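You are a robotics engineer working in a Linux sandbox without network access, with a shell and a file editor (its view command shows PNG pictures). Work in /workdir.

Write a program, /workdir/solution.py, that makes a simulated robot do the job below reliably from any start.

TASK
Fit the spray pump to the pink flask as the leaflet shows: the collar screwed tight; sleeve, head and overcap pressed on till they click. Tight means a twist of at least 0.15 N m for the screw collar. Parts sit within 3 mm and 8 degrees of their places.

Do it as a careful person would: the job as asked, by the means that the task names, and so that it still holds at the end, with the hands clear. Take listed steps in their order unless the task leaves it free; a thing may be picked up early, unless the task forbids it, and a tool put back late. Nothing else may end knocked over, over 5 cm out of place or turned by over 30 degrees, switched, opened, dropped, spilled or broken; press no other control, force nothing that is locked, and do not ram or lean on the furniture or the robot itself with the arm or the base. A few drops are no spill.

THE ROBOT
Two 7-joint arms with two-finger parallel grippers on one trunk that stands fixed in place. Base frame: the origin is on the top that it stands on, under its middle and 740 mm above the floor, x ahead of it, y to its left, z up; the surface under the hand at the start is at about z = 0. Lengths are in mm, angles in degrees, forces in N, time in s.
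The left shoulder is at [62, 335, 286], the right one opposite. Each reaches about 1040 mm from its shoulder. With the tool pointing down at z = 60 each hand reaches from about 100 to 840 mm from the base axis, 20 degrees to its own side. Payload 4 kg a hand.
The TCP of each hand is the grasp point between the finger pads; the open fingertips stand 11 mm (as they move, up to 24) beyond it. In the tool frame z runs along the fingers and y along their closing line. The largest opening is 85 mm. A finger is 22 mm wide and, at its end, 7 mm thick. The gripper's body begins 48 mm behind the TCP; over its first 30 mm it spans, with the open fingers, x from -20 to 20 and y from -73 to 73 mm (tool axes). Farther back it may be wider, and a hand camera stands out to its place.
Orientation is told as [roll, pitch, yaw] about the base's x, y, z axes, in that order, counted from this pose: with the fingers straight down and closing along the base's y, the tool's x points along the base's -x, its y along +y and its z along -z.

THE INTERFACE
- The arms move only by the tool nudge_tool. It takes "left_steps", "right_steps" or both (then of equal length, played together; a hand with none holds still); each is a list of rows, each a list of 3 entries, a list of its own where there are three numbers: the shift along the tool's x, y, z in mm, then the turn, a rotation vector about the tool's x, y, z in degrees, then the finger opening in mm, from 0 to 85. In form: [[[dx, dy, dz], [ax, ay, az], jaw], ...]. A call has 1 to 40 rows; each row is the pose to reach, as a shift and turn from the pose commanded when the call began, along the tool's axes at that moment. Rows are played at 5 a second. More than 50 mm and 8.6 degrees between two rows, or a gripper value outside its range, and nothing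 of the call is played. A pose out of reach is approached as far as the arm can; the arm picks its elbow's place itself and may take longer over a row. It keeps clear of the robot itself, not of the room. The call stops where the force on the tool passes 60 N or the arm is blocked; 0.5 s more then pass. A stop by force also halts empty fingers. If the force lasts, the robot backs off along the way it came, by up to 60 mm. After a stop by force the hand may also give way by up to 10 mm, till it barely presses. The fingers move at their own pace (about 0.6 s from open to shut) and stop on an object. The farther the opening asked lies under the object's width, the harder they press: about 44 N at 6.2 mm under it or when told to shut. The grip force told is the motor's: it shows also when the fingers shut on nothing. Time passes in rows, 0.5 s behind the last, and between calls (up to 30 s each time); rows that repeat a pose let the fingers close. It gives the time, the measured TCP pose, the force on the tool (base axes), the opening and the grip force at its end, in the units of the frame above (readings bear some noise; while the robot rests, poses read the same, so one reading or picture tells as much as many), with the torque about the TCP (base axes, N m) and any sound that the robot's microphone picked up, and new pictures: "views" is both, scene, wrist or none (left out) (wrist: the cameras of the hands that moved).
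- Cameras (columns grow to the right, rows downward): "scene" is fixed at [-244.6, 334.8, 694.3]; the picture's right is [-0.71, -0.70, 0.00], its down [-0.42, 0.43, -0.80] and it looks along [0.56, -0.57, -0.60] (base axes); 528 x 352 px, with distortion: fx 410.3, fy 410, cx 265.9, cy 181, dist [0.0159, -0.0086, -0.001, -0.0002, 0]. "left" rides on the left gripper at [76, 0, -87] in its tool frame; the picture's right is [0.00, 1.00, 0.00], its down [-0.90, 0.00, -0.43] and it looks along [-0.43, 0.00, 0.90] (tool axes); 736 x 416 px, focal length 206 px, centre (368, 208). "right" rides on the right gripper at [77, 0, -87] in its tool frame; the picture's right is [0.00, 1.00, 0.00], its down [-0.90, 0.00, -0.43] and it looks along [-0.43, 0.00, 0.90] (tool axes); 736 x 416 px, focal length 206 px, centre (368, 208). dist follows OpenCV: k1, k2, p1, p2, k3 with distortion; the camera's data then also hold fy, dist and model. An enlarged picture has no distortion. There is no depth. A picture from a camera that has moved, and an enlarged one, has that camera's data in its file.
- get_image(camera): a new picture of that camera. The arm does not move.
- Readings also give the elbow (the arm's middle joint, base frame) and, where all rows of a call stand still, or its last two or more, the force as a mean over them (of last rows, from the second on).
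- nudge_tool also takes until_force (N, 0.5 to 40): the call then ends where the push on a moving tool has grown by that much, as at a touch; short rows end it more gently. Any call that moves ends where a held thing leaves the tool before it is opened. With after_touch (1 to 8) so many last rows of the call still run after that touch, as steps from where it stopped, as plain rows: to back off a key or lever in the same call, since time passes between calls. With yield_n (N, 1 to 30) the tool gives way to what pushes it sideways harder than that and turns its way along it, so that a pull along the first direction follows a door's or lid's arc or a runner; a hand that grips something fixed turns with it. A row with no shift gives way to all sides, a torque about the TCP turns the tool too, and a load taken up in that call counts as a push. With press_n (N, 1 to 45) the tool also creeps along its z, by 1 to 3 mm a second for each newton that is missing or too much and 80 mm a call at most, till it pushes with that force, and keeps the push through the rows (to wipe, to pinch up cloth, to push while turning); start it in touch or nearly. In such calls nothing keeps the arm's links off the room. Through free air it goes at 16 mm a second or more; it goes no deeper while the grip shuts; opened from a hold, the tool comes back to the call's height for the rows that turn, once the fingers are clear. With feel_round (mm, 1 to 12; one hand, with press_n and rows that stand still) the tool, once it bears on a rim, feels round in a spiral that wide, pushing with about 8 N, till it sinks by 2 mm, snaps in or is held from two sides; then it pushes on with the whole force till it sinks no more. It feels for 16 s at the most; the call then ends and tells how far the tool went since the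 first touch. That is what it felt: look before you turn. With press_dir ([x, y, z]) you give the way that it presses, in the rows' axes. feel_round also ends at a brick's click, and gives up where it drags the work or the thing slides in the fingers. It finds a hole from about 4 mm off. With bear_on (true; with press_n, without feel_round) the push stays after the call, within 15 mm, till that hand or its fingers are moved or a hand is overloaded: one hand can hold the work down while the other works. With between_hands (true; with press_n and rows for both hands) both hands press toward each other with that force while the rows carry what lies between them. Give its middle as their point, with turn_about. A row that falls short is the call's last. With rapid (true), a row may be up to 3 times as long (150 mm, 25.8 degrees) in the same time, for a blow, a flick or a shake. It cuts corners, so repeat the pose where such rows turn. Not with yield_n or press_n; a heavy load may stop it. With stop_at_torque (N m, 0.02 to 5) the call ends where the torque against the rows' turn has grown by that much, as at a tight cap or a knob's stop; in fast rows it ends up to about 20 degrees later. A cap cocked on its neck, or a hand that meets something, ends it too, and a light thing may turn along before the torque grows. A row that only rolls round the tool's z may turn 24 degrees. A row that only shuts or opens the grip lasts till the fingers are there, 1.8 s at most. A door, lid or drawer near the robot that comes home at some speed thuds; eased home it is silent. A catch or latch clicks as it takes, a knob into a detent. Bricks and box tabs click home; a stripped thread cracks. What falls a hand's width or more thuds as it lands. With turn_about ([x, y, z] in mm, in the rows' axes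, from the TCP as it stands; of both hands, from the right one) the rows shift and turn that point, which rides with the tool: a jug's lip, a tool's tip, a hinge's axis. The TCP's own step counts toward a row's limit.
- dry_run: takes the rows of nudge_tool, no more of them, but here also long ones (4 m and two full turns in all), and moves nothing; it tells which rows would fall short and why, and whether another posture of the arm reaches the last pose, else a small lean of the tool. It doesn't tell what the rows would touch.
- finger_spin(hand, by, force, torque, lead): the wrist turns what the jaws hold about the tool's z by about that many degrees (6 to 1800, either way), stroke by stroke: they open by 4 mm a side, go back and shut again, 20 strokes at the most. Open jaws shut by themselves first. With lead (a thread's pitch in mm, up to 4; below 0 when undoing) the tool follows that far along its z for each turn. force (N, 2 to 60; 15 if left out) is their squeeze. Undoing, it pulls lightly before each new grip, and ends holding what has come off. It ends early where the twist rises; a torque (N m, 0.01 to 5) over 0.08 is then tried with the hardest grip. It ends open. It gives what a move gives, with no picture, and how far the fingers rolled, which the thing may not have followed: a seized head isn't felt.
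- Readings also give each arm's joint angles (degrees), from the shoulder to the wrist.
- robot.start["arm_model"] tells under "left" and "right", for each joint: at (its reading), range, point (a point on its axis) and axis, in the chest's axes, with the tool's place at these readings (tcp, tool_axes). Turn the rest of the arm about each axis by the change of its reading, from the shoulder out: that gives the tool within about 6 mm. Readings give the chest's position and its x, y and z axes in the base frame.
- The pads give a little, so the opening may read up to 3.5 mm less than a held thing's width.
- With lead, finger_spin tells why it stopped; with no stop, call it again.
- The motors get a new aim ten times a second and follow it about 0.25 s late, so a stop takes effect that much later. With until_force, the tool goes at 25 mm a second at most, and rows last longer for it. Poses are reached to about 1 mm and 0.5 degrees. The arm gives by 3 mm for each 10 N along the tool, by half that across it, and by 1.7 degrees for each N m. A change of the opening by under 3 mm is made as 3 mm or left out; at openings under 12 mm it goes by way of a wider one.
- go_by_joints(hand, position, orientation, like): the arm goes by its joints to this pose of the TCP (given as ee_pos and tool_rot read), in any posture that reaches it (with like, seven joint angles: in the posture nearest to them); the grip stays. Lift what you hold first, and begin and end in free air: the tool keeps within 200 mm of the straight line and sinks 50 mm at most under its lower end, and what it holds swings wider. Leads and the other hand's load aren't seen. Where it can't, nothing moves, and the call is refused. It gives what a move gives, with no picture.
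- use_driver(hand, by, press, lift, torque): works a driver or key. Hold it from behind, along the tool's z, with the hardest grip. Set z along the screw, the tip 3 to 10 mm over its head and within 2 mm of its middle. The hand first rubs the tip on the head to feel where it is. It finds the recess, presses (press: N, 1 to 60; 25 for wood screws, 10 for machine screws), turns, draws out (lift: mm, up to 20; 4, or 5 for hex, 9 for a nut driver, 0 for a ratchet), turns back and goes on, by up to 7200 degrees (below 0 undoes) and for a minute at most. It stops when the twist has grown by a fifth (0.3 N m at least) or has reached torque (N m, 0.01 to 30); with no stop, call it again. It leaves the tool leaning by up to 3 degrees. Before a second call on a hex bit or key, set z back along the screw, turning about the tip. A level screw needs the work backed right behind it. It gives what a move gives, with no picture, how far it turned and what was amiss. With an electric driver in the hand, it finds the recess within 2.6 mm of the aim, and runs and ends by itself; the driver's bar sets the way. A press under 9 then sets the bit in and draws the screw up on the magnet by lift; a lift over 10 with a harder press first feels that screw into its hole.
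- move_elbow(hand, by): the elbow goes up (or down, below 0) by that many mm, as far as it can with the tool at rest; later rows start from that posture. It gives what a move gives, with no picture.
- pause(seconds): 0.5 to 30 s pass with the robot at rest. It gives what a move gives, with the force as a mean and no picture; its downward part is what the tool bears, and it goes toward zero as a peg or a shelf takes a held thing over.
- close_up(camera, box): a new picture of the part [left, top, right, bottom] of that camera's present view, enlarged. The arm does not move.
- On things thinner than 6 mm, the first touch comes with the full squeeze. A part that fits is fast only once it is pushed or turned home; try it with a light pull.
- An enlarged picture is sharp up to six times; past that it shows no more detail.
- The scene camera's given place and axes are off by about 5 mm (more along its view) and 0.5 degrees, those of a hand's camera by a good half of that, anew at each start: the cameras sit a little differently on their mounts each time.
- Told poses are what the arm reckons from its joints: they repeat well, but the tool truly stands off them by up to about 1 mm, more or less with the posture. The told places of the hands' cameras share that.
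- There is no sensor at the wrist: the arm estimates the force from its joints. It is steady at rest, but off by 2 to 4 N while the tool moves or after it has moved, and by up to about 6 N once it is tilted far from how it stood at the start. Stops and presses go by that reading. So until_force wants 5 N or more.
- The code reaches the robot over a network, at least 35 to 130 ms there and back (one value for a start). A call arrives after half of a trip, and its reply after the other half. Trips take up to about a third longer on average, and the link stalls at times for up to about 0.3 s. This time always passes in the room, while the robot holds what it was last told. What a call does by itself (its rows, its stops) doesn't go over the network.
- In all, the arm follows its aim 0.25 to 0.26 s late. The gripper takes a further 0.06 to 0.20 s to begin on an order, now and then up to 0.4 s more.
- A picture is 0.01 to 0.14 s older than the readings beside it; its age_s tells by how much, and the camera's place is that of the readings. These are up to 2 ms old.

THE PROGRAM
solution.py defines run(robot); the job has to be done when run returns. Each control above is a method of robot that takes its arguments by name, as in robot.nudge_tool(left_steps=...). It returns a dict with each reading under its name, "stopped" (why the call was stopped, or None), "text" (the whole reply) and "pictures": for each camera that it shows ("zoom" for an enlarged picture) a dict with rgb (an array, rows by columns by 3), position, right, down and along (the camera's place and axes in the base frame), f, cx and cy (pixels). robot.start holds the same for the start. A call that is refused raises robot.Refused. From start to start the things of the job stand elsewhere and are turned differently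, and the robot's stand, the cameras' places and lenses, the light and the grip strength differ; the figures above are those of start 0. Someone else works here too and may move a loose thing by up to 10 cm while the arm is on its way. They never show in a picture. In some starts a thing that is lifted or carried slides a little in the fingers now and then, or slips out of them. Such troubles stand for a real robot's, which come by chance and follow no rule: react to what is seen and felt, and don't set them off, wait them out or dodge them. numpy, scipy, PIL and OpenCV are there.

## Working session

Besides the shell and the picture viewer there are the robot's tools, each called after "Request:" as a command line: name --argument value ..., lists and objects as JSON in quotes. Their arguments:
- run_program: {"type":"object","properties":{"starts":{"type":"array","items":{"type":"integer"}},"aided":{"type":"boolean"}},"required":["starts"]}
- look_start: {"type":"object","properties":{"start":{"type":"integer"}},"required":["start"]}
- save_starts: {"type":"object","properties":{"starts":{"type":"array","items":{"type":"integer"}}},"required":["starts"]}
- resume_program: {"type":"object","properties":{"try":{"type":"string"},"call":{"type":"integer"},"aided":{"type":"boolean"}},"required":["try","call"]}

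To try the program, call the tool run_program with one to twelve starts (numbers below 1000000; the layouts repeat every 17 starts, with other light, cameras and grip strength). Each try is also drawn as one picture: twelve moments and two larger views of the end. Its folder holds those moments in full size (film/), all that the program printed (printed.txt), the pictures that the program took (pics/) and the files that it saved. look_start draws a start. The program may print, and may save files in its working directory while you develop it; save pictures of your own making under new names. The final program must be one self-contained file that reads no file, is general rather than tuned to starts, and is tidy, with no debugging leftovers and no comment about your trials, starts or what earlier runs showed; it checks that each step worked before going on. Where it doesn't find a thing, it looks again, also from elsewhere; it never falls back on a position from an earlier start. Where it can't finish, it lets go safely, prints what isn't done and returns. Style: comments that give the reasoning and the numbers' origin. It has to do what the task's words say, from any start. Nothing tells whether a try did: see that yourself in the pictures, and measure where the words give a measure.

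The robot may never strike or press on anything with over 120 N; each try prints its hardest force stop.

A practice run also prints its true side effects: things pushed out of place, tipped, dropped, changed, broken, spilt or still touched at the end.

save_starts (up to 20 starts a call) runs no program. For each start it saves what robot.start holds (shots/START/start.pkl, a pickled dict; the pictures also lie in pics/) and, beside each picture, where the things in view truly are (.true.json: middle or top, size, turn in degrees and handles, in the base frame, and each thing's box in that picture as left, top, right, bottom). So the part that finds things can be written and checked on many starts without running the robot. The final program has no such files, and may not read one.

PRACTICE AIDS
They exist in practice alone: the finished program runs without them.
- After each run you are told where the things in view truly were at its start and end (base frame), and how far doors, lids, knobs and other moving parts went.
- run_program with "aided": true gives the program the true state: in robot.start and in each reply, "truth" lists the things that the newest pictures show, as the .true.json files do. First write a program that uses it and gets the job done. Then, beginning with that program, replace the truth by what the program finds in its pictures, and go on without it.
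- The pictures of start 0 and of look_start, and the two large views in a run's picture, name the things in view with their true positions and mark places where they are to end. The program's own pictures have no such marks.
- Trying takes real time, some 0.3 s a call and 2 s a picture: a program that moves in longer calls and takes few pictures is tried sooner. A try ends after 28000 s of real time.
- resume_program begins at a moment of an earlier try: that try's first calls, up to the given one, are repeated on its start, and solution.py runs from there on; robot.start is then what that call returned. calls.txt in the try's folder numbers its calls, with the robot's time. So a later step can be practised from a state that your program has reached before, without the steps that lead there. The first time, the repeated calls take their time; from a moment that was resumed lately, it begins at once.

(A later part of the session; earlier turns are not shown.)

View /workdir/pics/m.png

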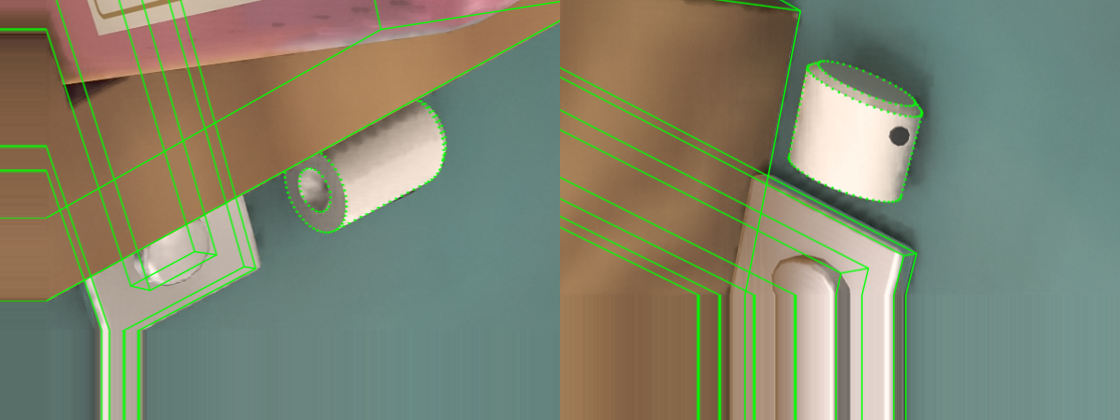

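```bash
cd /workdir && wc -l src/*.py && cat src/00_head.py src/10_solids.py src/20_things.py
```

```text
    21 src/00_head.py
   274 src/10_solids.py
    98 src/20_things.py
   229 src/30_sight.py
   153 src/35_finding.py
   178 src/37_parts.py
   316 src/40_arm.py
    64 src/45_holds.py
   133 src/50_bench.py
   152 src/55_scout.py
   248 src/60_handling.py
   287 src/70_job.py
  2153 total
"""Fit the spray pump to the pink flask, in the order of the leaflet."""

import copy
import heapq
import itertools
from collections import namedtuple
from contextlib import suppress

import cv2
import numpy as np
from scipy.ndimage import map_coordinates
from scipy.optimize import least_squares, minimize
from scipy.spatial.transform import Rotation


class Trouble(Exception):
    """A step did not come out as planned."""


class Missing(Exception):
    """A thing can't be found, so that trying again is no use."""


# ---------------------------------------------------------------------------
# Solids
# ---------------------------------------------------------------------------

UP = np.array([0.0, 0.0, 1.0])


def unit(v):
    v = np.asarray(v, float)
    return v / (np.linalg.norm(v, axis=-1, keepdims=True) + 1e-12)


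def turn(axis, degrees):
    """Rotation matrix about an axis."""
    return Rotation.from_rotvec(unit(axis) * degrees, degrees=True).as_matrix()


def angle(a, b):
    return float(np.degrees(np.arccos(np.clip(unit(a) @ unit(b), -1, 1))))


def heading(degrees, elevation=0.0):
    a, e = np.radians(degrees), np.radians(elevation)
    return np.array([np.cos(a) * np.cos(e), np.sin(a) * np.cos(e), np.sin(e)])


def azimuth(v):
    return float(np.degrees(np.arctan2(v[1], v[0])))


def wrap(degrees):
    return (degrees + 180.0) % 360.0 - 180.0


def swing(a, b):
    """The least rotation that takes direction a to direction b."""
    n = np.cross(a, b)
    if np.linalg.norm(n) < 1e-9:
        n = frame_about(a)[:, 0]
    return turn(n, angle(a, b))


def frame_about(z):
    """Some right-handed frame (columns) whose third axis is z."""
    x = unit(np.cross(UP if abs(z[2]) < 0.9 else [0.0, 1.0, 0.0], z))
    return np.column_stack([x, np.cross(z, x), z])


class Box:
    """A block, given by its least and greatest corner in a frame of its own."""

    def __init__(self, low, high, origin=(0, 0, 0), axes=np.eye(3)):
        low, high = np.array(low, float), np.array(high, float)
        self.axes = axes
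        self.half = np.abs(high - low) / 2
        self.centre = np.asarray(origin, float) + axes @ (low + high) / 2
        extent = np.abs(axes) @ self.half
        self.least, self.most = self.centre - extent, self.centre + extent
        self.size = 2 * np.linalg.norm(self.half)

    def moved(self, origin, axes):
        return Box(-self.half, self.half, origin + axes @ self.centre, axes @ self.axes)

    def carry(self, points, other):
        """Where points on it go when it takes the other's place."""
        return other.centre + (points - self.centre) @ self.axes @ other.axes.T

    def corners(self):
        signs = np.array(list(itertools.product((-1, 1), repeat=3)))
        return self.centre + (signs * self.half) @ self.axes.T

    def surface(self, spacing):
        counts = np.ceil(2 * self.half / spacing).astype(int) + 1
        lattice = np.stack(np.meshgrid(*(np.linspace(-1, 1, n) for n in counts)), -1).reshape(-1, 3)
        return self.centre + (lattice[np.abs(lattice).max(1) == 1] * self.half) @ self.axes.T

    def distance(self, points):
        q = np.abs((points - self.centre) @ self.axes) - self.half
        return np.linalg.norm(np.maximum(q, 0), axis=-1) + np.minimum(q.max(-1), 0)

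    def blocks(self, points, ends):
        """Which of the lines from the points to the ends pass through it."""
        o = (points - self.centre) @ self.axes
        d = (ends - points) @ self.axes + 1e-12
        t0, t1 = (-self.half - o) / d, (self.half - o) / d
        enter, leave = np.minimum(t0, t1).max(-1), np.maximum(t0, t1).min(-1)
        return (enter < leave) & (leave > 0) & (enter < 1)

    def edges(self, eye, spacing):
        """The edges that face the eye: points, tangents, outward directions and weights."""
        e, basis, rows = (eye - self.centre) @ self.axes, np.eye(3), []
        for k, a, b in itertools.product(range(3), (-1, 1), (-1, 1)):
            sides = np.array([a * basis[k - 1], b * basis[k - 2]])
            facing = (sides @ e > np.abs(sides) @ self.half).sum()
            if facing:
                for t in np.arange(spacing / 2 - self.half[k], self.half[k], spacing):
                    rows.append([*(sides.sum(0) * self.half + t * basis[k]), *basis[k],
                                 *sides.sum(0), 1 / facing])
        rows = np.reshape(rows, (-1, 10))
        points, tangents, outward = (rows[:, i:i + 3] @ self.axes.T for i in (0, 3, 6))
        return points + self.centre, tangents, outward, rows[:, 9]


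class Shape:
    """A turned solid.

    The profile is a closed line of (radius, height, weight) that runs up the
    outside and down the inside. The weight tells how plainly the ring at that
    corner shows where it is no outline.
    """

    # How wide (mm) pixels may be for its edges to show apart.
    detail = 0.35

    def __init__(self, profile):
        profile = np.array(profile, float)
        self.start, self.weight = profile[:, :2], profile[:, 2]
        self.end = np.roll(self.start, -1, axis=0)
        along = unit(self.end - self.start)
        self.normal = np.column_stack([along[:, 1], -along[:, 0]])
        self.radius = self.start[:, 0].max()
        self.low, self.high = self.start[:, 1].min(), self.start[:, 1].max()
        self.squat = 2.5 * self.radius > self.high - self.low
        self.outer = (self.normal[:, 0] > 0.3) & (self.start[:, 0] + self.end[:, 0] > 0)
        # The area of its side view, and that area's middle height.
        (r0, h0), (r1, h1) = self.start[self.outer].T, self.end[self.outer].T
        strips = (r0 + r1) * (h1 - h0)
        self.area, self.middle = strips.sum(), strips @ (h0 + h1) / 2 / strips.sum()

    def radius_at(self, height):
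        return self.start[self.outer & (self.start[:, 1] <= height), 0][-1]


class Coil(Shape):
    """A spring. Its turn about its axis isn't kept, since sliding it by up to half
    a pitch does as much."""

    detail = 0.14

    def __init__(self, radius, height, pitch, wire):
        super().__init__([(0, 0, 0), (radius, 0, 0), (radius, height, 0), (0, height, 0)])
        self.pitch, self.wire = pitch, wire

    def edges(self, eye, spacing):
        """Both sides of the wire, as rows of point, tangent, outward direction and weight."""
        r, rise = self.radius - self.wire / 2, self.pitch / (2 * np.pi)
        h = np.arange(self.wire / 2, self.high - self.wire / 2, abs(rise) * spacing / r)
        c, s = np.cos(h / rise), np.sin(h / rise)
        points, tangents = np.column_stack([r * c, r * s, h]), unit(np.column_stack([-r * s, r * c, rise + 0 * h]))
        across = unit(np.cross(tangents, eye - points))
        # The far turns show only through the gaps of the near ones.
        weight = np.where(c * eye[0] + s * eye[1] > 0, 0.5, 0.25)
        return np.concatenate([np.column_stack([points + side * self.wire / 2 * across, tangents, side * across, weight])
                               for side in (1, -1)])


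class Piece:
    """A turned solid at a place: foot is its height 0, axis points to its top."""

    def __init__(self, shape, foot, axis=UP):
        self.shape, self.foot, self.axis = shape, np.array(foot, float), unit(axis)
        ends = np.array([self.at(shape.low), self.at(shape.high)])
        extent = shape.radius * np.sqrt(np.maximum(1 - self.axis ** 2, 0))
        self.least, self.most = ends.min(0) - extent, ends.max(0) + extent
        self.size = np.hypot(2 * shape.radius, shape.high - shape.low)

    def at(self, height):
        return self.foot + height * self.axis

    @property
    def centre(self):
        return self.at(self.shape.middle)

    @property
    def tilt(self):
        return angle(self.axis, UP)

    def moved(self, origin, axes):
        return Piece(self.shape, origin + axes @ self.foot, axes @ self.axis)

    def shifted(self, by):
        return Piece(self.shape, self.foot + by, self.axis)

    def flipped(self):
        return Piece(self.shape, self.at(self.shape.high), -self.axis)

    def carry(self, points, other):
        return other.foot + (points - self.foot) @ swing(self.axis, other.axis).T

    def seen_from(self, origin, axes):
        return Piece(self.shape, axes.T @ (self.foot - origin), axes.T @ self.axis)

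    def rings(self, count=12):
        """Points round each corner of the profile."""
        a = np.arange(count) * 2 * np.pi / count
        ring = np.column_stack([np.cos(a), np.sin(a), 0 * a]) @ frame_about(self.axis).T
        return np.concatenate([self.at(h) + r * ring for r, h in self.shape.start if r > 0])

    def distance(self, points):
        """Distance to its outside, taken as a stack of cylinders."""
        h = (points - self.foot) @ self.axis
        r = np.sqrt(np.maximum(((points - self.foot) ** 2).sum(-1) - h * h, 0))
        best = np.full(h.shape, np.inf)
        shape = self.shape
        for (r0, h0), (r1, h1) in zip(shape.start[shape.outer], shape.end[shape.outer]):
            dr, dh = r - max(r0, r1), np.maximum(h0 - h, h - h1)
            outside = np.hypot(np.maximum(dr, 0), np.maximum(dh, 0))
            best = np.minimum(best, outside + np.minimum(np.maximum(dr, dh), 0))
        return best

    def blocks(self, points, ends):
        """Which of the lines from the points to the ends meet its surface."""
        axes = frame_about(self.axis)
        o, d = (points - self.foot) @ axes, (ends - points) @ axes + 1e-12
        oo, od, dd = [(u[:, :2] * v[:, :2]).sum(1)[:, None] for u, v in ((o, o), (o, d), (d, d))]
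        oz, dz = o[:, 2:], d[:, 2:]
        (r0, h0), (r1, h1) = self.shape.start.T, self.shape.end.T
        flat = h0 == h1
        t = (h0[flat] - oz) / dz
        r = np.sqrt(np.maximum(oo + 2 * t * od + t * t * dd, 0))
        hit = ((t > 0) & (t < 1) & ((r - r0[flat]) * (r - r1[flat]) < 0)).any(1)
        # On a cone the radius is linear in the height, which makes a quadratic in t.
        r0, h0, r1, h1 = (v[~flat & (r0 + r1 > 0)] for v in (r0, h0, r1, h1))
        slope = (r1 - r0) / (h1 - h0)
        k0, k1 = r0 + slope * (oz - h0), slope * dz
        a, b, c = dd - k1 * k1 + 1e-12, od - k0 * k1, oo - k0 * k0
        real = b * b > a * c
        root = np.sqrt(np.where(real, b * b - a * c, 0))
        for t in ((-b - root) / a, (-b + root) / a):
            h = oz + t * dz
            hit |= (real & (t > 0) & (t < 1) & ((h - h0) * (h - h1) < 0)).any(1)
        return hit

    def edges(self, eye, spacing):
        """As for a box: the rings at the profile's corners, and the side lines."""
        shape, axes = self.shape, frame_about(self.axis)
        e = (eye - self.foot) @ axes
        if isinstance(shape, Coil):
            rows = shape.edges(e, spacing)
            return self.foot + rows[:, :3] @ axes.T, rows[:, 3:6] @ axes.T, rows[:, 6:9] @ axes.T, rows[:, 9]
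        toward, reach = np.arctan2(e[1], e[0]), np.hypot(e[0], e[1]) + 1e-9
        rows = []
        corner_normal = unit(shape.normal + np.roll(shape.normal, 1, axis=0))
        for (r, h), (nr, nh), weight in zip(shape.start, corner_normal, shape.weight):
            if r > 0:
                n = max(10, int(2 * np.pi * r / spacing))
                a = toward + (np.arange(n) + 0.5) * 2 * np.pi / n
                c, s, one = np.cos(a), np.sin(a), np.ones(n)
                rows.append(np.column_stack([r * c, r * s, h * one, -s, c, 0 * one,
                                             nr * c, nr * s, nh * one, weight * one]))
        for i in np.flatnonzero(shape.outer):
            (r0, h0), (r1, h1), (nr, nh) = shape.start[i], shape.end[i], shape.normal[i]
            # A cone's side lines are where its surface lies edge-on to the eye.
            cos = (r0 - nh / nr * (e[2] - h0)) / reach
            n = int(np.hypot(r1 - r0, h1 - h0) / spacing)
            if abs(cos) < 1 and n:
                k, one = (np.arange(n) + 0.5) / n, np.ones(n)
                r, h = r0 + k * (r1 - r0), h0 + k * (h1 - h0)
                for a in (toward - np.arccos(cos), toward + np.arccos(cos)):
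                    c, s = np.cos(a) * one, np.sin(a) * one
                    rows.append(np.column_stack([r * c, r * s, h, -nh * c, -nh * s, nr * one,
                                                 nr * c, nr * s, nh * one, 0.7 * one]))
        rows = np.concatenate(rows)
        points, tangents, outward = (rows[:, i:i + 3] @ axes.T for i in (0, 3, 6))
        points += self.foot
        lifted = points + 0.05 * outward
        keep = ~self.blocks(lifted, eye)
        lifted = lifted[keep]
        outline = ~self.blocks(lifted, 2 * lifted - eye)
        weight = np.where(outline, 1.0, rows[keep, 9])
        used = weight > 0
        return points[keep][used], tangents[keep][used], outward[keep][used], weight[used]


# ---------------------------------------------------------------------------
# The things of the job, as measured in enlarged pictures
# ---------------------------------------------------------------------------

class Part:
    """A part of the pump. Heights on the part count from its foot.

    entry:   its foot's height over the flask's rim where the close fit begins
    let_go:  that height where it is let go
    seat:    that height when it is home
    bands:   from and to which height the pads can take it, the best first
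    free:    how much of its foot the fingers must leave free, to put it on
    """

    def __init__(self, name, colour, profile, entry, let_go, seat, bands, free):
        self.name, self.colour, self.shape = name, colour, Shape(profile)
        self.entry, self.let_go, self.seat, self.bands, self.free = entry, let_go, seat, bands, free


SEAL = Part("seal", "red",
            [(6.6, 0, 1), (7.3, 0.8, 0), (7.3, 8, 0), (11, 8, 0.3), (11, 10, 0.4),
             (6.3, 10, 0.3), (5.3, 9, 0.7), (5.3, 0, 1)],
            entry=0, let_go=-3.5, seat=-8, bands=[(8, 10), (0.8, 8)], free=4.5)
BODY = Part("pump body", "white",
            [(0, 0, 0), (1.1, 0, 0), (1.8, 2, 0), (1.8, 60, 0), (2.8, 60, 0), (5, 65, 0), (5, 90, 0),
             (10.6, 90, 0.5), (10.6, 92, 0.5), (4.8, 92, 0.7), (3.7, 90.6, 0.6), (3.7, 66, 0), (0, 66, 0)],
            entry=-58, let_go=-84, seat=-88, bands=[(90, 92), (65, 90)], free=66)
SPRING = Part("spring", "grey", [(0, 0, 0), (3.1, 0, 0), (3.1, 18, 0), (0, 18, 0)],
              entry=4, let_go=-3.5, seat=-22, bands=[(0, 18)], free=9)
PISTON = Part("piston", "blue",
              [(0, 0, 0), (2.6, 0, 0), (3.45, 1, 0), (3.45, 6, 0.3), (2, 8, 0), (2, 27, 0),
               (1.2, 28, 0.2), (0, 28, 0)],
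              entry=4, let_go=-3.6, seat=-4, bands=[(8, 27)], free=14)
COLLAR = Part("collar", "black",
              [(12, 0, 0.5), (13.65, 0, 0.5), (13.65, 20, 0.5), (7, 20, 0.4), (7, 25, 0.7),
               (2.65, 25, 0.8), (2.65, 17, 0.5), (12, 17, 0)],
              entry=7, let_go=-6, seat=-13, bands=[(0, 20)], free=4)
SLEEVE = Part("sleeve", "gold",
              [(14.2, 0, 0.7), (15.85, 0, 0.7), (15.85, 21.7, 0.2), (15.1, 22.5, 0.6),
               (7.85, 22.5, 0.9), (7.85, 20.5, 0.7), (14.2, 20.5, 0)],
              entry=7, let_go=-11, seat=-13, bands=[(0, 21.7)], free=5)
HEAD = Part("head", "white",
            [(3.3, 0, 1), (6.5, 0, 0.5), (6.5, 13, 0.5), (5.5, 14, 0.5), (0, 14, 0),
             (0, 8, 0), (2.3, 8, 0), (2.3, 1, 0)],
            entry=24, let_go=19, seat=16, bands=[(0, 13)], free=2)
OVERCAP = Part("overcap", "crimson",
               [(16.5, 0, 0.7), (18.6, 0, 0.7), (18.6, 39.5, 0.5), (17.1, 41, 0.5), (0, 41, 0),
                (0, 39, 0), (16.5, 39, 0)],
               entry=10, let_go=-2, seat=-4, bands=[(0, 39.5)], free=5)
# Against the table the spring is found as a solid; against the fingers only its wire tells it.
WIRE = Coil(3.05, 18, 2.17, 0.65)
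PARTS = (SEAL, BODY, SPRING, PISTON, COLLAR, SLEEVE, HEAD, OVERCAP)

# The flask's neck, with the rim at height 0, and the rim's height over the table.
NECK = Shape([(7.5, -15, 0), (11.2, -15, 0), (11.2, -0.6, 0), (10.6, 0, 0.4), (8.1, 0, 0.3), (7.5, -0.6, 1)])
RIM = 108.0


class Fixture:
    """A larger thing, as boxes that stand on the table with their length along x.

    faces:   the boxes that it is known by, with their colours
    rest:    further boxes that the hands have to keep off
    floors:  how high the floors of its sockets lie
    """

    def __init__(self, name, faces, rest=(), floors=()):
        self.name, self.faces, self.floors = name, faces, floors
        self.boxes = [box for box, _ in faces] + list(rest)

    def stood(self, x, y, yaw):
        return [box.moved(np.array([x, y, 0.0]), turn(UP, yaw)) for box in self.boxes]


# The flask in its stand, which is bolted down by a tab at each end.
FLASK = Fixture("flask", [(Box((-25, -18, 36), (25, 18, 93)), "pink"), (Box((-45, -36, 0), (45, 36, 36)), "wood")],
                [Box((-67, -11, 0), (67, 11, 3)), Box((-61, -5, 0), (61, 5, 6))])
PUMP_HOLDER = Fixture("pump holder", [(Box((-92, -28, 0), (92, 28, 20)), "wood"),
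                                      (Box((-92, -28, 20), (-46, 28, 82)), "wood")], floors=(8, 16))
CLOSURE_HOLDER = Fixture("closure holder", [(Box((-100, -28, 0), (100, 28, 12)), "wood")],
                         [Box((-87, -14.5, 12), (87, 14.5, 17))])
HOLDERS = (PUMP_HOLDER, CLOSURE_HOLDER)
# An A3 board that leans back, toward +y, with bare table before it. It is placed by colour
# alone, so the hands keep off a wider board, as well as off its foot and its prop.
LEAN = (0, -96, 0), turn((1, 0, 0), 62)
LEAFLET = Fixture("leaflet", [(Box((-210, 0, -2), (210, 299, 0), *LEAN), "print"),
                              (Box((-210, -140, -1), (210, -100, 0)), "table")],
                  [Box((-250, 0, -8), (250, 310, 0), *LEAN), Box((-230, -96, 0), (230, 105, 6)),
                   Box((-230, 0, 0), (230, 105, 170))])
TABLE = Box((-2000, -2000, -100), (2000, 2000, 0))
# The flask stands amid a table of 1500 x 850, and a wall may stand at its far edge or its ends.
WALLS = Fixture("walls", [], [Box((-900, 420, 0), (900, 520, 1500)), Box((-845, -430, 0), (-745, 520, 1500)),
                              Box((745, -430, 0), (845, 520, 1500))])
# The robot's post, its plate, and the feet of the arms.
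TRUNK = [Box((-35, -35, 0), (35, 35, 1200)), Box((-70, -70, 0), (70, 70, 25)),
         Box((10, 280, 0), (110, 380, 200)), Box((10, -380, 0), (110, -280, 200))]
```

```bash
cd /workdir && cat src/40_arm.py src/45_holds.py
```

```text
# ---------------------------------------------------------------------------
# The arms
# ---------------------------------------------------------------------------

# The tool's axes with the fingers straight down, at zero roll, pitch and yaw.
DOWN = np.diag([-1.0, 1.0, -1.0])
# From the arm model: shoulder to elbow, elbow to wrist, wrist to TCP.
UPPER_ARM, FOREARM, HAND = 421.0, 314.0, 310.0
# The arm gives by 3 mm for each 10 N along the tool.
STIFFNESS = 10 / 3
# A push fit takes 45 N at most, and the robot stops at 60.
FIRM = 50.0


class Pose(namedtuple("Pose", "origin axes")):
    """Where a tool is; the columns of axes are its x, y and z."""

    def shifted(self, by):
        return Pose(self.origin + by, self.axes)

    def raised_to(self, z):
        return self.shifted(UP * max(z - self.origin[2], 0))

    def place(self, points):
        return self.origin + points @ self.axes.T

    def step_to(self, other):
        """The shift and the rotation vector to another pose, in this one's axes."""
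        spin = Rotation.from_matrix(self.axes.T @ other.axes).as_rotvec(degrees=True)
        return self.axes.T @ (other.origin - self.origin), spin

    def gap_to(self, other):
        return [float(np.linalg.norm(v)) for v in self.step_to(other)]

    @property
    def wrist(self):
        return self.origin - HAND * self.axes[:, 2]

    @property
    def tilt(self):
        return angle(self.axes[:, 2], -UP)


def fingertip(opening):
    """How far the fingertips stand beyond the TCP (measured on the table top)."""
    return float(np.interp(opening, [0, 12, 25, 40, 60, 85], [24, 24.5, 24.1, 22.8, 19.1, 11]))


def hand_boxes(opening):
    """The gripper in the tool frame, from its data and from pictures of it: the
    palm, camera and wrist, then each finger's linkage, backing and pad."""
    tip, y = fingertip(opening), opening / 2
    boxes = [Box((-20, -43, -80), (20, 43, -58)), Box((-40, -62, -155), (40, 62, -80)),
             Box((40, -25, -140), (102, 25, -88)), Box((-48, -48, -HAND - 45), (48, 48, -155))]
    for side in (1, -1):
        boxes += [Box((-20, side * min(y + 2, 8), -80), (20, side * (y + 15), tip - 39)),
                  Box((-14, side * (y + 15), tip - 57), (14, side * (y + 24), tip - 36)),
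                  Box((-14, side * (y + 24), tip - 57), (14, side * (y + 31), tip - 43)),
                  Box((-10, side * 30, -85), (10, side * (55 + y / 3), tip - 57)),
                  Box((-7.5, side * (y + 7), tip - 39), (7.5, side * (y + 15), tip - 4)),
                  Box((-11, side * y, tip - 38), (11, side * (y + 7), tip))]
    return boxes


def hand_points(opening):
    """Points on the gripper's surface, closer together toward the fingertips,
    whose corners are rounded by 4 mm."""
    tip = fingertip(opening)
    points = np.concatenate([box.surface(np.clip((tip - box.centre[2]) / 4.5, 4.5, 40))
                             for box in hand_boxes(opening)])
    corner = np.column_stack([np.abs(points[:, 0]) - 7, points[:, 2] - tip + 4])
    at = (corner > 0).all(1)
    rounded = 4 * unit(corner[at])
    points[at, 0] = np.sign(points[at, 0]) * (7 + rounded[:, 0])
    points[at, 2] = tip - 4 + rounded[:, 1]
    return points


def limb(a, b, radius):
    length = np.linalg.norm(b - a)
    return Box((-radius, -radius, 0), (radius, radius, length), a, frame_about(unit(b - a)))


def clearance(points, solids):
    """The least distance from the points to any of the solids, up to 60 mm."""
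    least, low, high = 60.0, points.min(0), points.max(0)
    for solid in solids:
        near = points[((points > solid.least - least) & (points < solid.most + least)).all(1)] \
            if ((low < solid.most + least) & (high > solid.least - least)).all() else ()
        if len(near):
            least = min(least, solid.distance(near).min())
    return least


def line(a, b, step):
    """Poses along the straight way from one pose to another."""
    shift, spin = a.step_to(b)
    count = max(1, int(np.ceil(max(np.linalg.norm(shift) / step, np.linalg.norm(spin) / 6))))
    return [Pose(a.place(k * shift), a.axes @ Rotation.from_rotvec(k * spin, degrees=True).as_matrix())
            for k in np.arange(1, count + 1) / count]


class Arm:
    def __init__(self, robot, side):
        self.robot, self.side = robot, side
        self.outward = 1 if side == "left" else -1
        self.shoulder = np.array([60.0, 330.0 * self.outward, 286.0])
        self.clicked = False
        self.read(robot.start)
        self.jaw = min(self.opening, 85.0)
        # What it holds, as a piece in the tool frame.
        self.held = None
        camera = View.of(robot.start["pictures"][side])
        self.mount = camera.but(eye=self.pose.axes.T @ (camera.eye - self.pose.origin),
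                                axes=self.pose.axes.T @ camera.axes)
        self.camera_error, self.table = np.zeros(6), table_tint(camera.rgb)
        # High on its own side, out of the other arm's way, the wrist in mid-range.
        self.home = Pose(self.shoulder * [1, 1, 0] + [400, 20 * self.outward, 400], turn(UP, 180) @ DOWN)

    def read(self, reply):
        def value(name):
            return np.array(reply[f"{self.side}_{name}"], float)

        spin = Rotation.from_euler("xyz", value("tool_rot"), degrees=True).as_matrix()
        self.pose = Pose(value("ee_pos"), spin @ DOWN)
        self.opening, self.force = float(value("gripper_width")), value("force")
        self.elbow, self.joints = value("elbow"), value("joint angles")
        self.clicked |= any(sound in str(reply.get("heard")) for sound in ("snap", "click"))
        return reply

    def solids(self):
        return ([box.moved(*self.pose) for box in hand_boxes(self.opening)]
                + [limb(self.shoulder, self.elbow, 55), limb(self.elbow, self.pose.wrist, 50)])

    def posture(self, pose):
        """The elbow's place, the wrist's bend and its roll at a pose if the elbow
        stays up, or None if that is beyond the joints' ranges."""
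        span = pose.wrist - self.shoulder
        length = np.linalg.norm(span)
        if not 255 < length < UPPER_ARM + FOREARM - 8 or np.hypot(*span[:2]) < 150:
            return None
        span /= length
        along = (UPPER_ARM ** 2 - FOREARM ** 2 + length ** 2) / (2 * length)
        elbow = self.shoulder + along * span + np.sqrt(UPPER_ARM ** 2 - along ** 2) * unit(UP - span * span[2])
        x, y, z = unit(pose.wrist - elbow) @ pose.axes
        bend, roll = np.degrees([np.arccos(z), np.arctan2(-y, x)])
        # A straight wrist has to whirl round for the smallest turn of the tool.
        return (elbow, bend, roll) if 18 < bend < 113 else None

    def strain(self, pose):
        """0 for an easy pose, more toward the joints' limits, infinite beyond."""
        posture = self.posture(pose)
        if posture is None or abs(posture[2]) > 160:
            return np.inf
        elbow, bend, roll = posture
        span = pose.wrist - self.shoulder
        # Once the upper arm stands upright, the elbow may swing out to either side.
        ahead = (elbow - self.shoulder) @ unit(span * [1, 1, 0])
        return (abs(roll) / 300 + max(abs(roll) - 120, 0) / 15 + max(28 - bend, bend - 101, 0) / 10
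                + max(np.linalg.norm(span) - 690, 0) / 25 + max(60 - ahead, 0) / 40)

    def outline(self, pose, hand):
        """Points on the hand and the forearm at a pose; hand has the former in the tool frame."""
        forearm = limb(self.posture(pose)[0], pose.wrist, 45)
        return np.concatenate([pose.place(hand), forearm.surface(60)])

    def arc(self, a, b):
        """Poses from a to b that swing round the shoulder, as the first joint does,
        and roll the wrist the way that keeps off its stop. None if out of range."""
        ends = [self.posture(pose) for pose in (a, b)]
        if None in ends:
            return None
        spans = [(pose.wrist - self.shoulder) * [1, 1, 0] for pose in (a, b)]
        bearing, radii = azimuth(spans[0]), np.linalg.norm(spans, axis=1)
        sweep = wrap(azimuth(spans[1]) - bearing)
        first, last = turn(UP, -bearing) @ a.axes, turn(UP, -bearing - sweep) @ b.axes
        lean = Rotation.from_matrix(swing(first[:, 2], last[:, 2]))
        least_roll = azimuth(((lean.as_matrix() @ first).T @ last)[:, 0])

        def pose_at(k, roll):
            axes = (turn(UP, bearing + k * sweep) @ Rotation.from_rotvec(k * lean.as_rotvec()).as_matrix()
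                    @ first @ turn(UP, k * roll))
            origin = (self.shoulder + heading(bearing + k * sweep) * np.interp(k, [0, 1], radii)
                      + HAND * axes[:, 2])
            return Pose(np.append(origin[:2], a.origin[2] + k * (b.origin[2] - a.origin[2])), axes)

        for roll in (least_roll, least_roll - 360 * np.sign(least_roll)):
            poses = [pose_at(k, roll) for k in np.linspace(0, 1, 13)]
            postures = [self.posture(pose) for pose in poses]
            if None not in postures and np.abs(np.diff([p[2] for p in postures])).max() < 90:
                # Rows may be 50 mm and 8.6 degrees apart.
                steps = np.max([p.gap_to(q) for p, q in zip(poses, poses[1:])], axis=0) / [45, 8]
                count = max(int(np.ceil(12 * steps.max())), 1)
                return [pose_at(k / count, roll) for k in range(1, count + 1)]
        return None

    def route(self, goal, solids, start=None):
        """The lowest way up, over and down to a pose that keeps clear of the solids."""
        start = start or self.pose
        hand = hand_points(self.jaw)[::3]
        if self.held:
            hand = np.concatenate([hand, self.held.rings(6)])
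        lower, upper = sorted((start.origin[2], goal.origin[2]))
        for height in [*np.arange(lower, upper - 20, 70), *(upper + np.array([0, 40, 90, 160, 250]))]:
            a, b = start.raised_to(height), goal.raised_to(height)
            across = self.arc(a, b)
            if across is None:
                continue
            up, down = line(start, a, 35), line(b, goal, 35)
            # The arm cuts corners by some millimetres, so the way across keeps 15.
            checks = [(pose, 15) for pose in across] + [(pose, 0) for pose in down]
            if all(self.posture(pose) and clearance(self.outline(pose, hand), solids) > margin
                   for pose, margin in checks):
                return up + across + down
        return None

    def rows(self, base, poses):
        return [[v.tolist() for v in base.step_to(pose)] + [float(self.jaw)] for pose in poses]

    def can_follow(self, poses, then=()):
        """Asks the robot itself, which knows where its elbow will go."""
        poses = poses[::-(len(poses) // 36 + 1)][::-1] + list(then)
        reply = self.robot.dry_run(**{f"{self.side}_steps": self.rows(self.pose, poses)})
        return "fall short" not in reply["text"]

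    def play(self, poses, rest=2, **options):
        """Runs through the poses, and rests some rows for the arm to catch up."""
        poses, base = poses + poses[-1:] * rest, self.pose
        for first in range(0, len(poses), 40):
            batch = poses[first:first + 40]
            reply = self.read(self.robot.nudge_tool(
                **{f"{self.side}_steps": self.rows(base, batch)}, **options))
            if reply["stopped"]:
                break
            base = batch[-1]
        return reply

    def follow(self, poses):
        reply = self.play(poses)
        distance, turned = self.pose.gap_to(poses[-1])
        if reply["stopped"] or distance > 12 or turned > 4:
            raise Trouble(f"the {self.side} hand did not get where it should")

    def settle(self, goal):
        """Takes out what a move has left over, which may be a millimetre."""
        for _ in range(3):
            distance, turned = self.pose.gap_to(goal)
            if distance < 0.35 and turned < 0.25:
                break
            self.follow(line(self.pose, goal, 15))

    def feel(self, goal, force):
        """Goes straight to a pose at 7 mm/s; False if it meets so much force on the way.

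        At that pace the stop's lag of 0.25 s adds 6 N. Each leg starts from the
        measured pose, so that the hand does not wander off the line.
        """
        poses, free = line(self.pose, goal, 1.4), self.force
        for first in range(0, len(poses), 8):
            reply = self.play(poses[first:first + 8], rest=1, until_force=force)
            if reply["stopped"] or np.linalg.norm(self.force - free) > force:
                return False
        return True

    def push(self, goal, enough):
        """Presses down toward a pose, 8 N more at a time, till it is there or till
        enough(force) says so. Then it eases off, so that the arm won't spring."""
        free, borne = self.force, 0.0
        for _ in range(40):
            way = goal.origin - self.pose.origin
            if way[2] > -0.4 or borne > FIRM or enough(borne):
                break
            # The joints move in jumps of about a millimetre, so it steers by halves.
            step = [*way[:2] / 2, -min(8 / STIFFNESS, 0.6 - way[2], (FIRM + 1.5 - borne) / STIFFNESS)]
            if self.play([Pose(self.pose.origin + step, goal.axes)], rest=1)["stopped"]:
                break
            borne = (self.force - free)[2]
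        if borne > 4:
            self.play([self.pose.shifted(borne / STIFFNESS * UP)], rest=1)

    def gripping(self):
        """Whether something keeps the fingers from the opening that they were told."""
        return self.opening > self.jaw + 1.2

    def set_jaw(self, opening):
        if opening != self.jaw:
            self.jaw = opening
            self.play([self.pose])

    def back_off(self, distance):
        """Draws the hand back along its fingers, slowly at first."""
        near, far = (self.pose.shifted(-d * self.pose.axes[:, 2]) for d in (distance / 3, distance))
        self.play(line(self.pose, near, 6) + line(near, far, 15))

    def camera(self, pose=None):
        pose = pose or self.pose
        return self.mount.but(eye=pose.place(self.mount.eye), axes=pose.axes @ self.mount.axes)

    def picture(self, points=None, margin=0):
        """A picture, enlarged so that it holds the points with a margin (mm) round them."""
        camera = self.camera()
        whole = np.array(camera.rgb.shape[1::-1])
        low, high = np.zeros(2), whole
        if points is not None:
            pixels = camera.project((points[:, None] + margin * np.vstack([np.eye(3), -np.eye(3)])).reshape(-1, 3))
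            low, high = pixels.min(0), pixels.max(0)
        # Past six times an enlargement shows no more.
        size = np.ceil(whole * np.clip(((high - low) / whole).max(), 1 / 6, 1))
        corner = np.clip(np.rint((low + high - size) / 2), 0, whole - size)
        box = [int(v) for v in (*corner, *(corner + size))]
        view = View.of(self.robot.close_up(camera=self.side, box=box)["pictures"]["zoom"])
        tint = table_tint(view.rgb)
        self.table = view.table = self.table if tint is None else tint
        return view.corrected(self.camera_error)


# ---------------------------------------------------------------------------
# Ways to hold a part
# ---------------------------------------------------------------------------

# held is the piece in the tool frame; the pads touch it at width, and must open past span.
Hold = namedtuple("Hold", "cost held width span")


def holds(part, lean, lying, free):
    """The ways to hold a part whose axis leans so many degrees from the fingers'
    line toward the camera, the surest first.

    Once the part is held upright, or lying, it must stand out under the pads by free mm.
    """
    shape, (c, s, _) = part.shape, heading(lean)
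    axis, across = np.array([s, 0, -c]), np.array([c, 0, s])
    down = across * np.sign(s + 1e-9) if lying else -axis
    step = float(np.clip(Piece(shape, UP).size / 25, 0.75, 2))
    found = []
    for rank, (low, high) in enumerate(part.bands):
        width = 2 * shape.radius_at((low + high) / 2)
        tip = fingertip(width)
        # The pad is this core with a rim of 4 mm.
        core, middle = Box((-7, -50, tip - 34), (7, 50, tip - 4)), np.array([0, 0, tip - 7])
        slides = grid(14, 0, 14 + (high - low) / 2, step=step)
        feet = middle + slides[:, :1] * across + (slides[:, 2:] - (low + high) / 2) * axis
        # Slide them all a little, so that one row of them leaves just enough free.
        spare = feet @ down + (Piece(shape, 0 * UP, axis).rings() @ down).max() \
            - (core.corners() @ down).max() - 4 - free
        slack = spare[spare > 0].min(initial=step)
        feet, spare = feet - slack * down, spare - slack
        touching = feet[:, None] + np.linspace(low, high, 21)[:, None] * axis
        inside = 4 - core.distance(touching)
        lengths = (inside > 1).mean(1) * (high - low)
        for i in np.flatnonzero((lengths >= min(high - low, 4)) & (spare > -0.01)):
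            cost = (0.8 * (lean != 0) + 2 * rank + 3 * max(1 - lengths[i] / min(high - low, 11), 0)
                    + 0.5 * max(4.5 - inside[i].max(), 0)
                    + 0.06 * np.linalg.norm(touching[i, inside[i] > 1].mean(0) - middle))
            found.append(Hold(cost, Piece(shape, feet[i], axis), width, 2 * shape.radius))
    return sorted(found, key=lambda hold: hold.cost)


def end_holds(part, sign):
    """A squat part that lies close along a block can still be taken by its ends."""
    shape, axis = part.shape, heading(90 * sign)
    # With the fingertips so high over the table, and the part so far off the pads' middle.
    return [Hold(2 + 0.1 * (lift + abs(x)), Piece(shape, [x, 0, fingertip(shape.high) - shape.radius + lift]
                                                  - shape.high / 2 * axis, axis), shape.high, shape.high)
            for lift, x in ((2, 0), (2, -3), (2, 3), (5, 0), (5, -3), (5, 3))]


def pose_for(held, piece, spin):
    """The tool's pose that brings what it holds onto a piece, spun so far about its
    axis. At no spin the fingers close level, and point down if they hold it by its ends."""
    def frame(axis, closing):
        normal = unit(np.cross(axis, closing))
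        return np.column_stack([axis, normal, np.cross(axis, normal)])

    level = np.cross(UP, piece.axis) if abs(piece.axis[2]) < 0.999 else heading(0)
    across = heading(90) if abs(held.axis[1]) < 0.7 else np.cross(-UP, held.axis)
    axes = frame(piece.axis, turn(piece.axis, spin) @ level) @ frame(held.axis, across).T
    return Pose(piece.foot - axes @ held.foot, axes)
```

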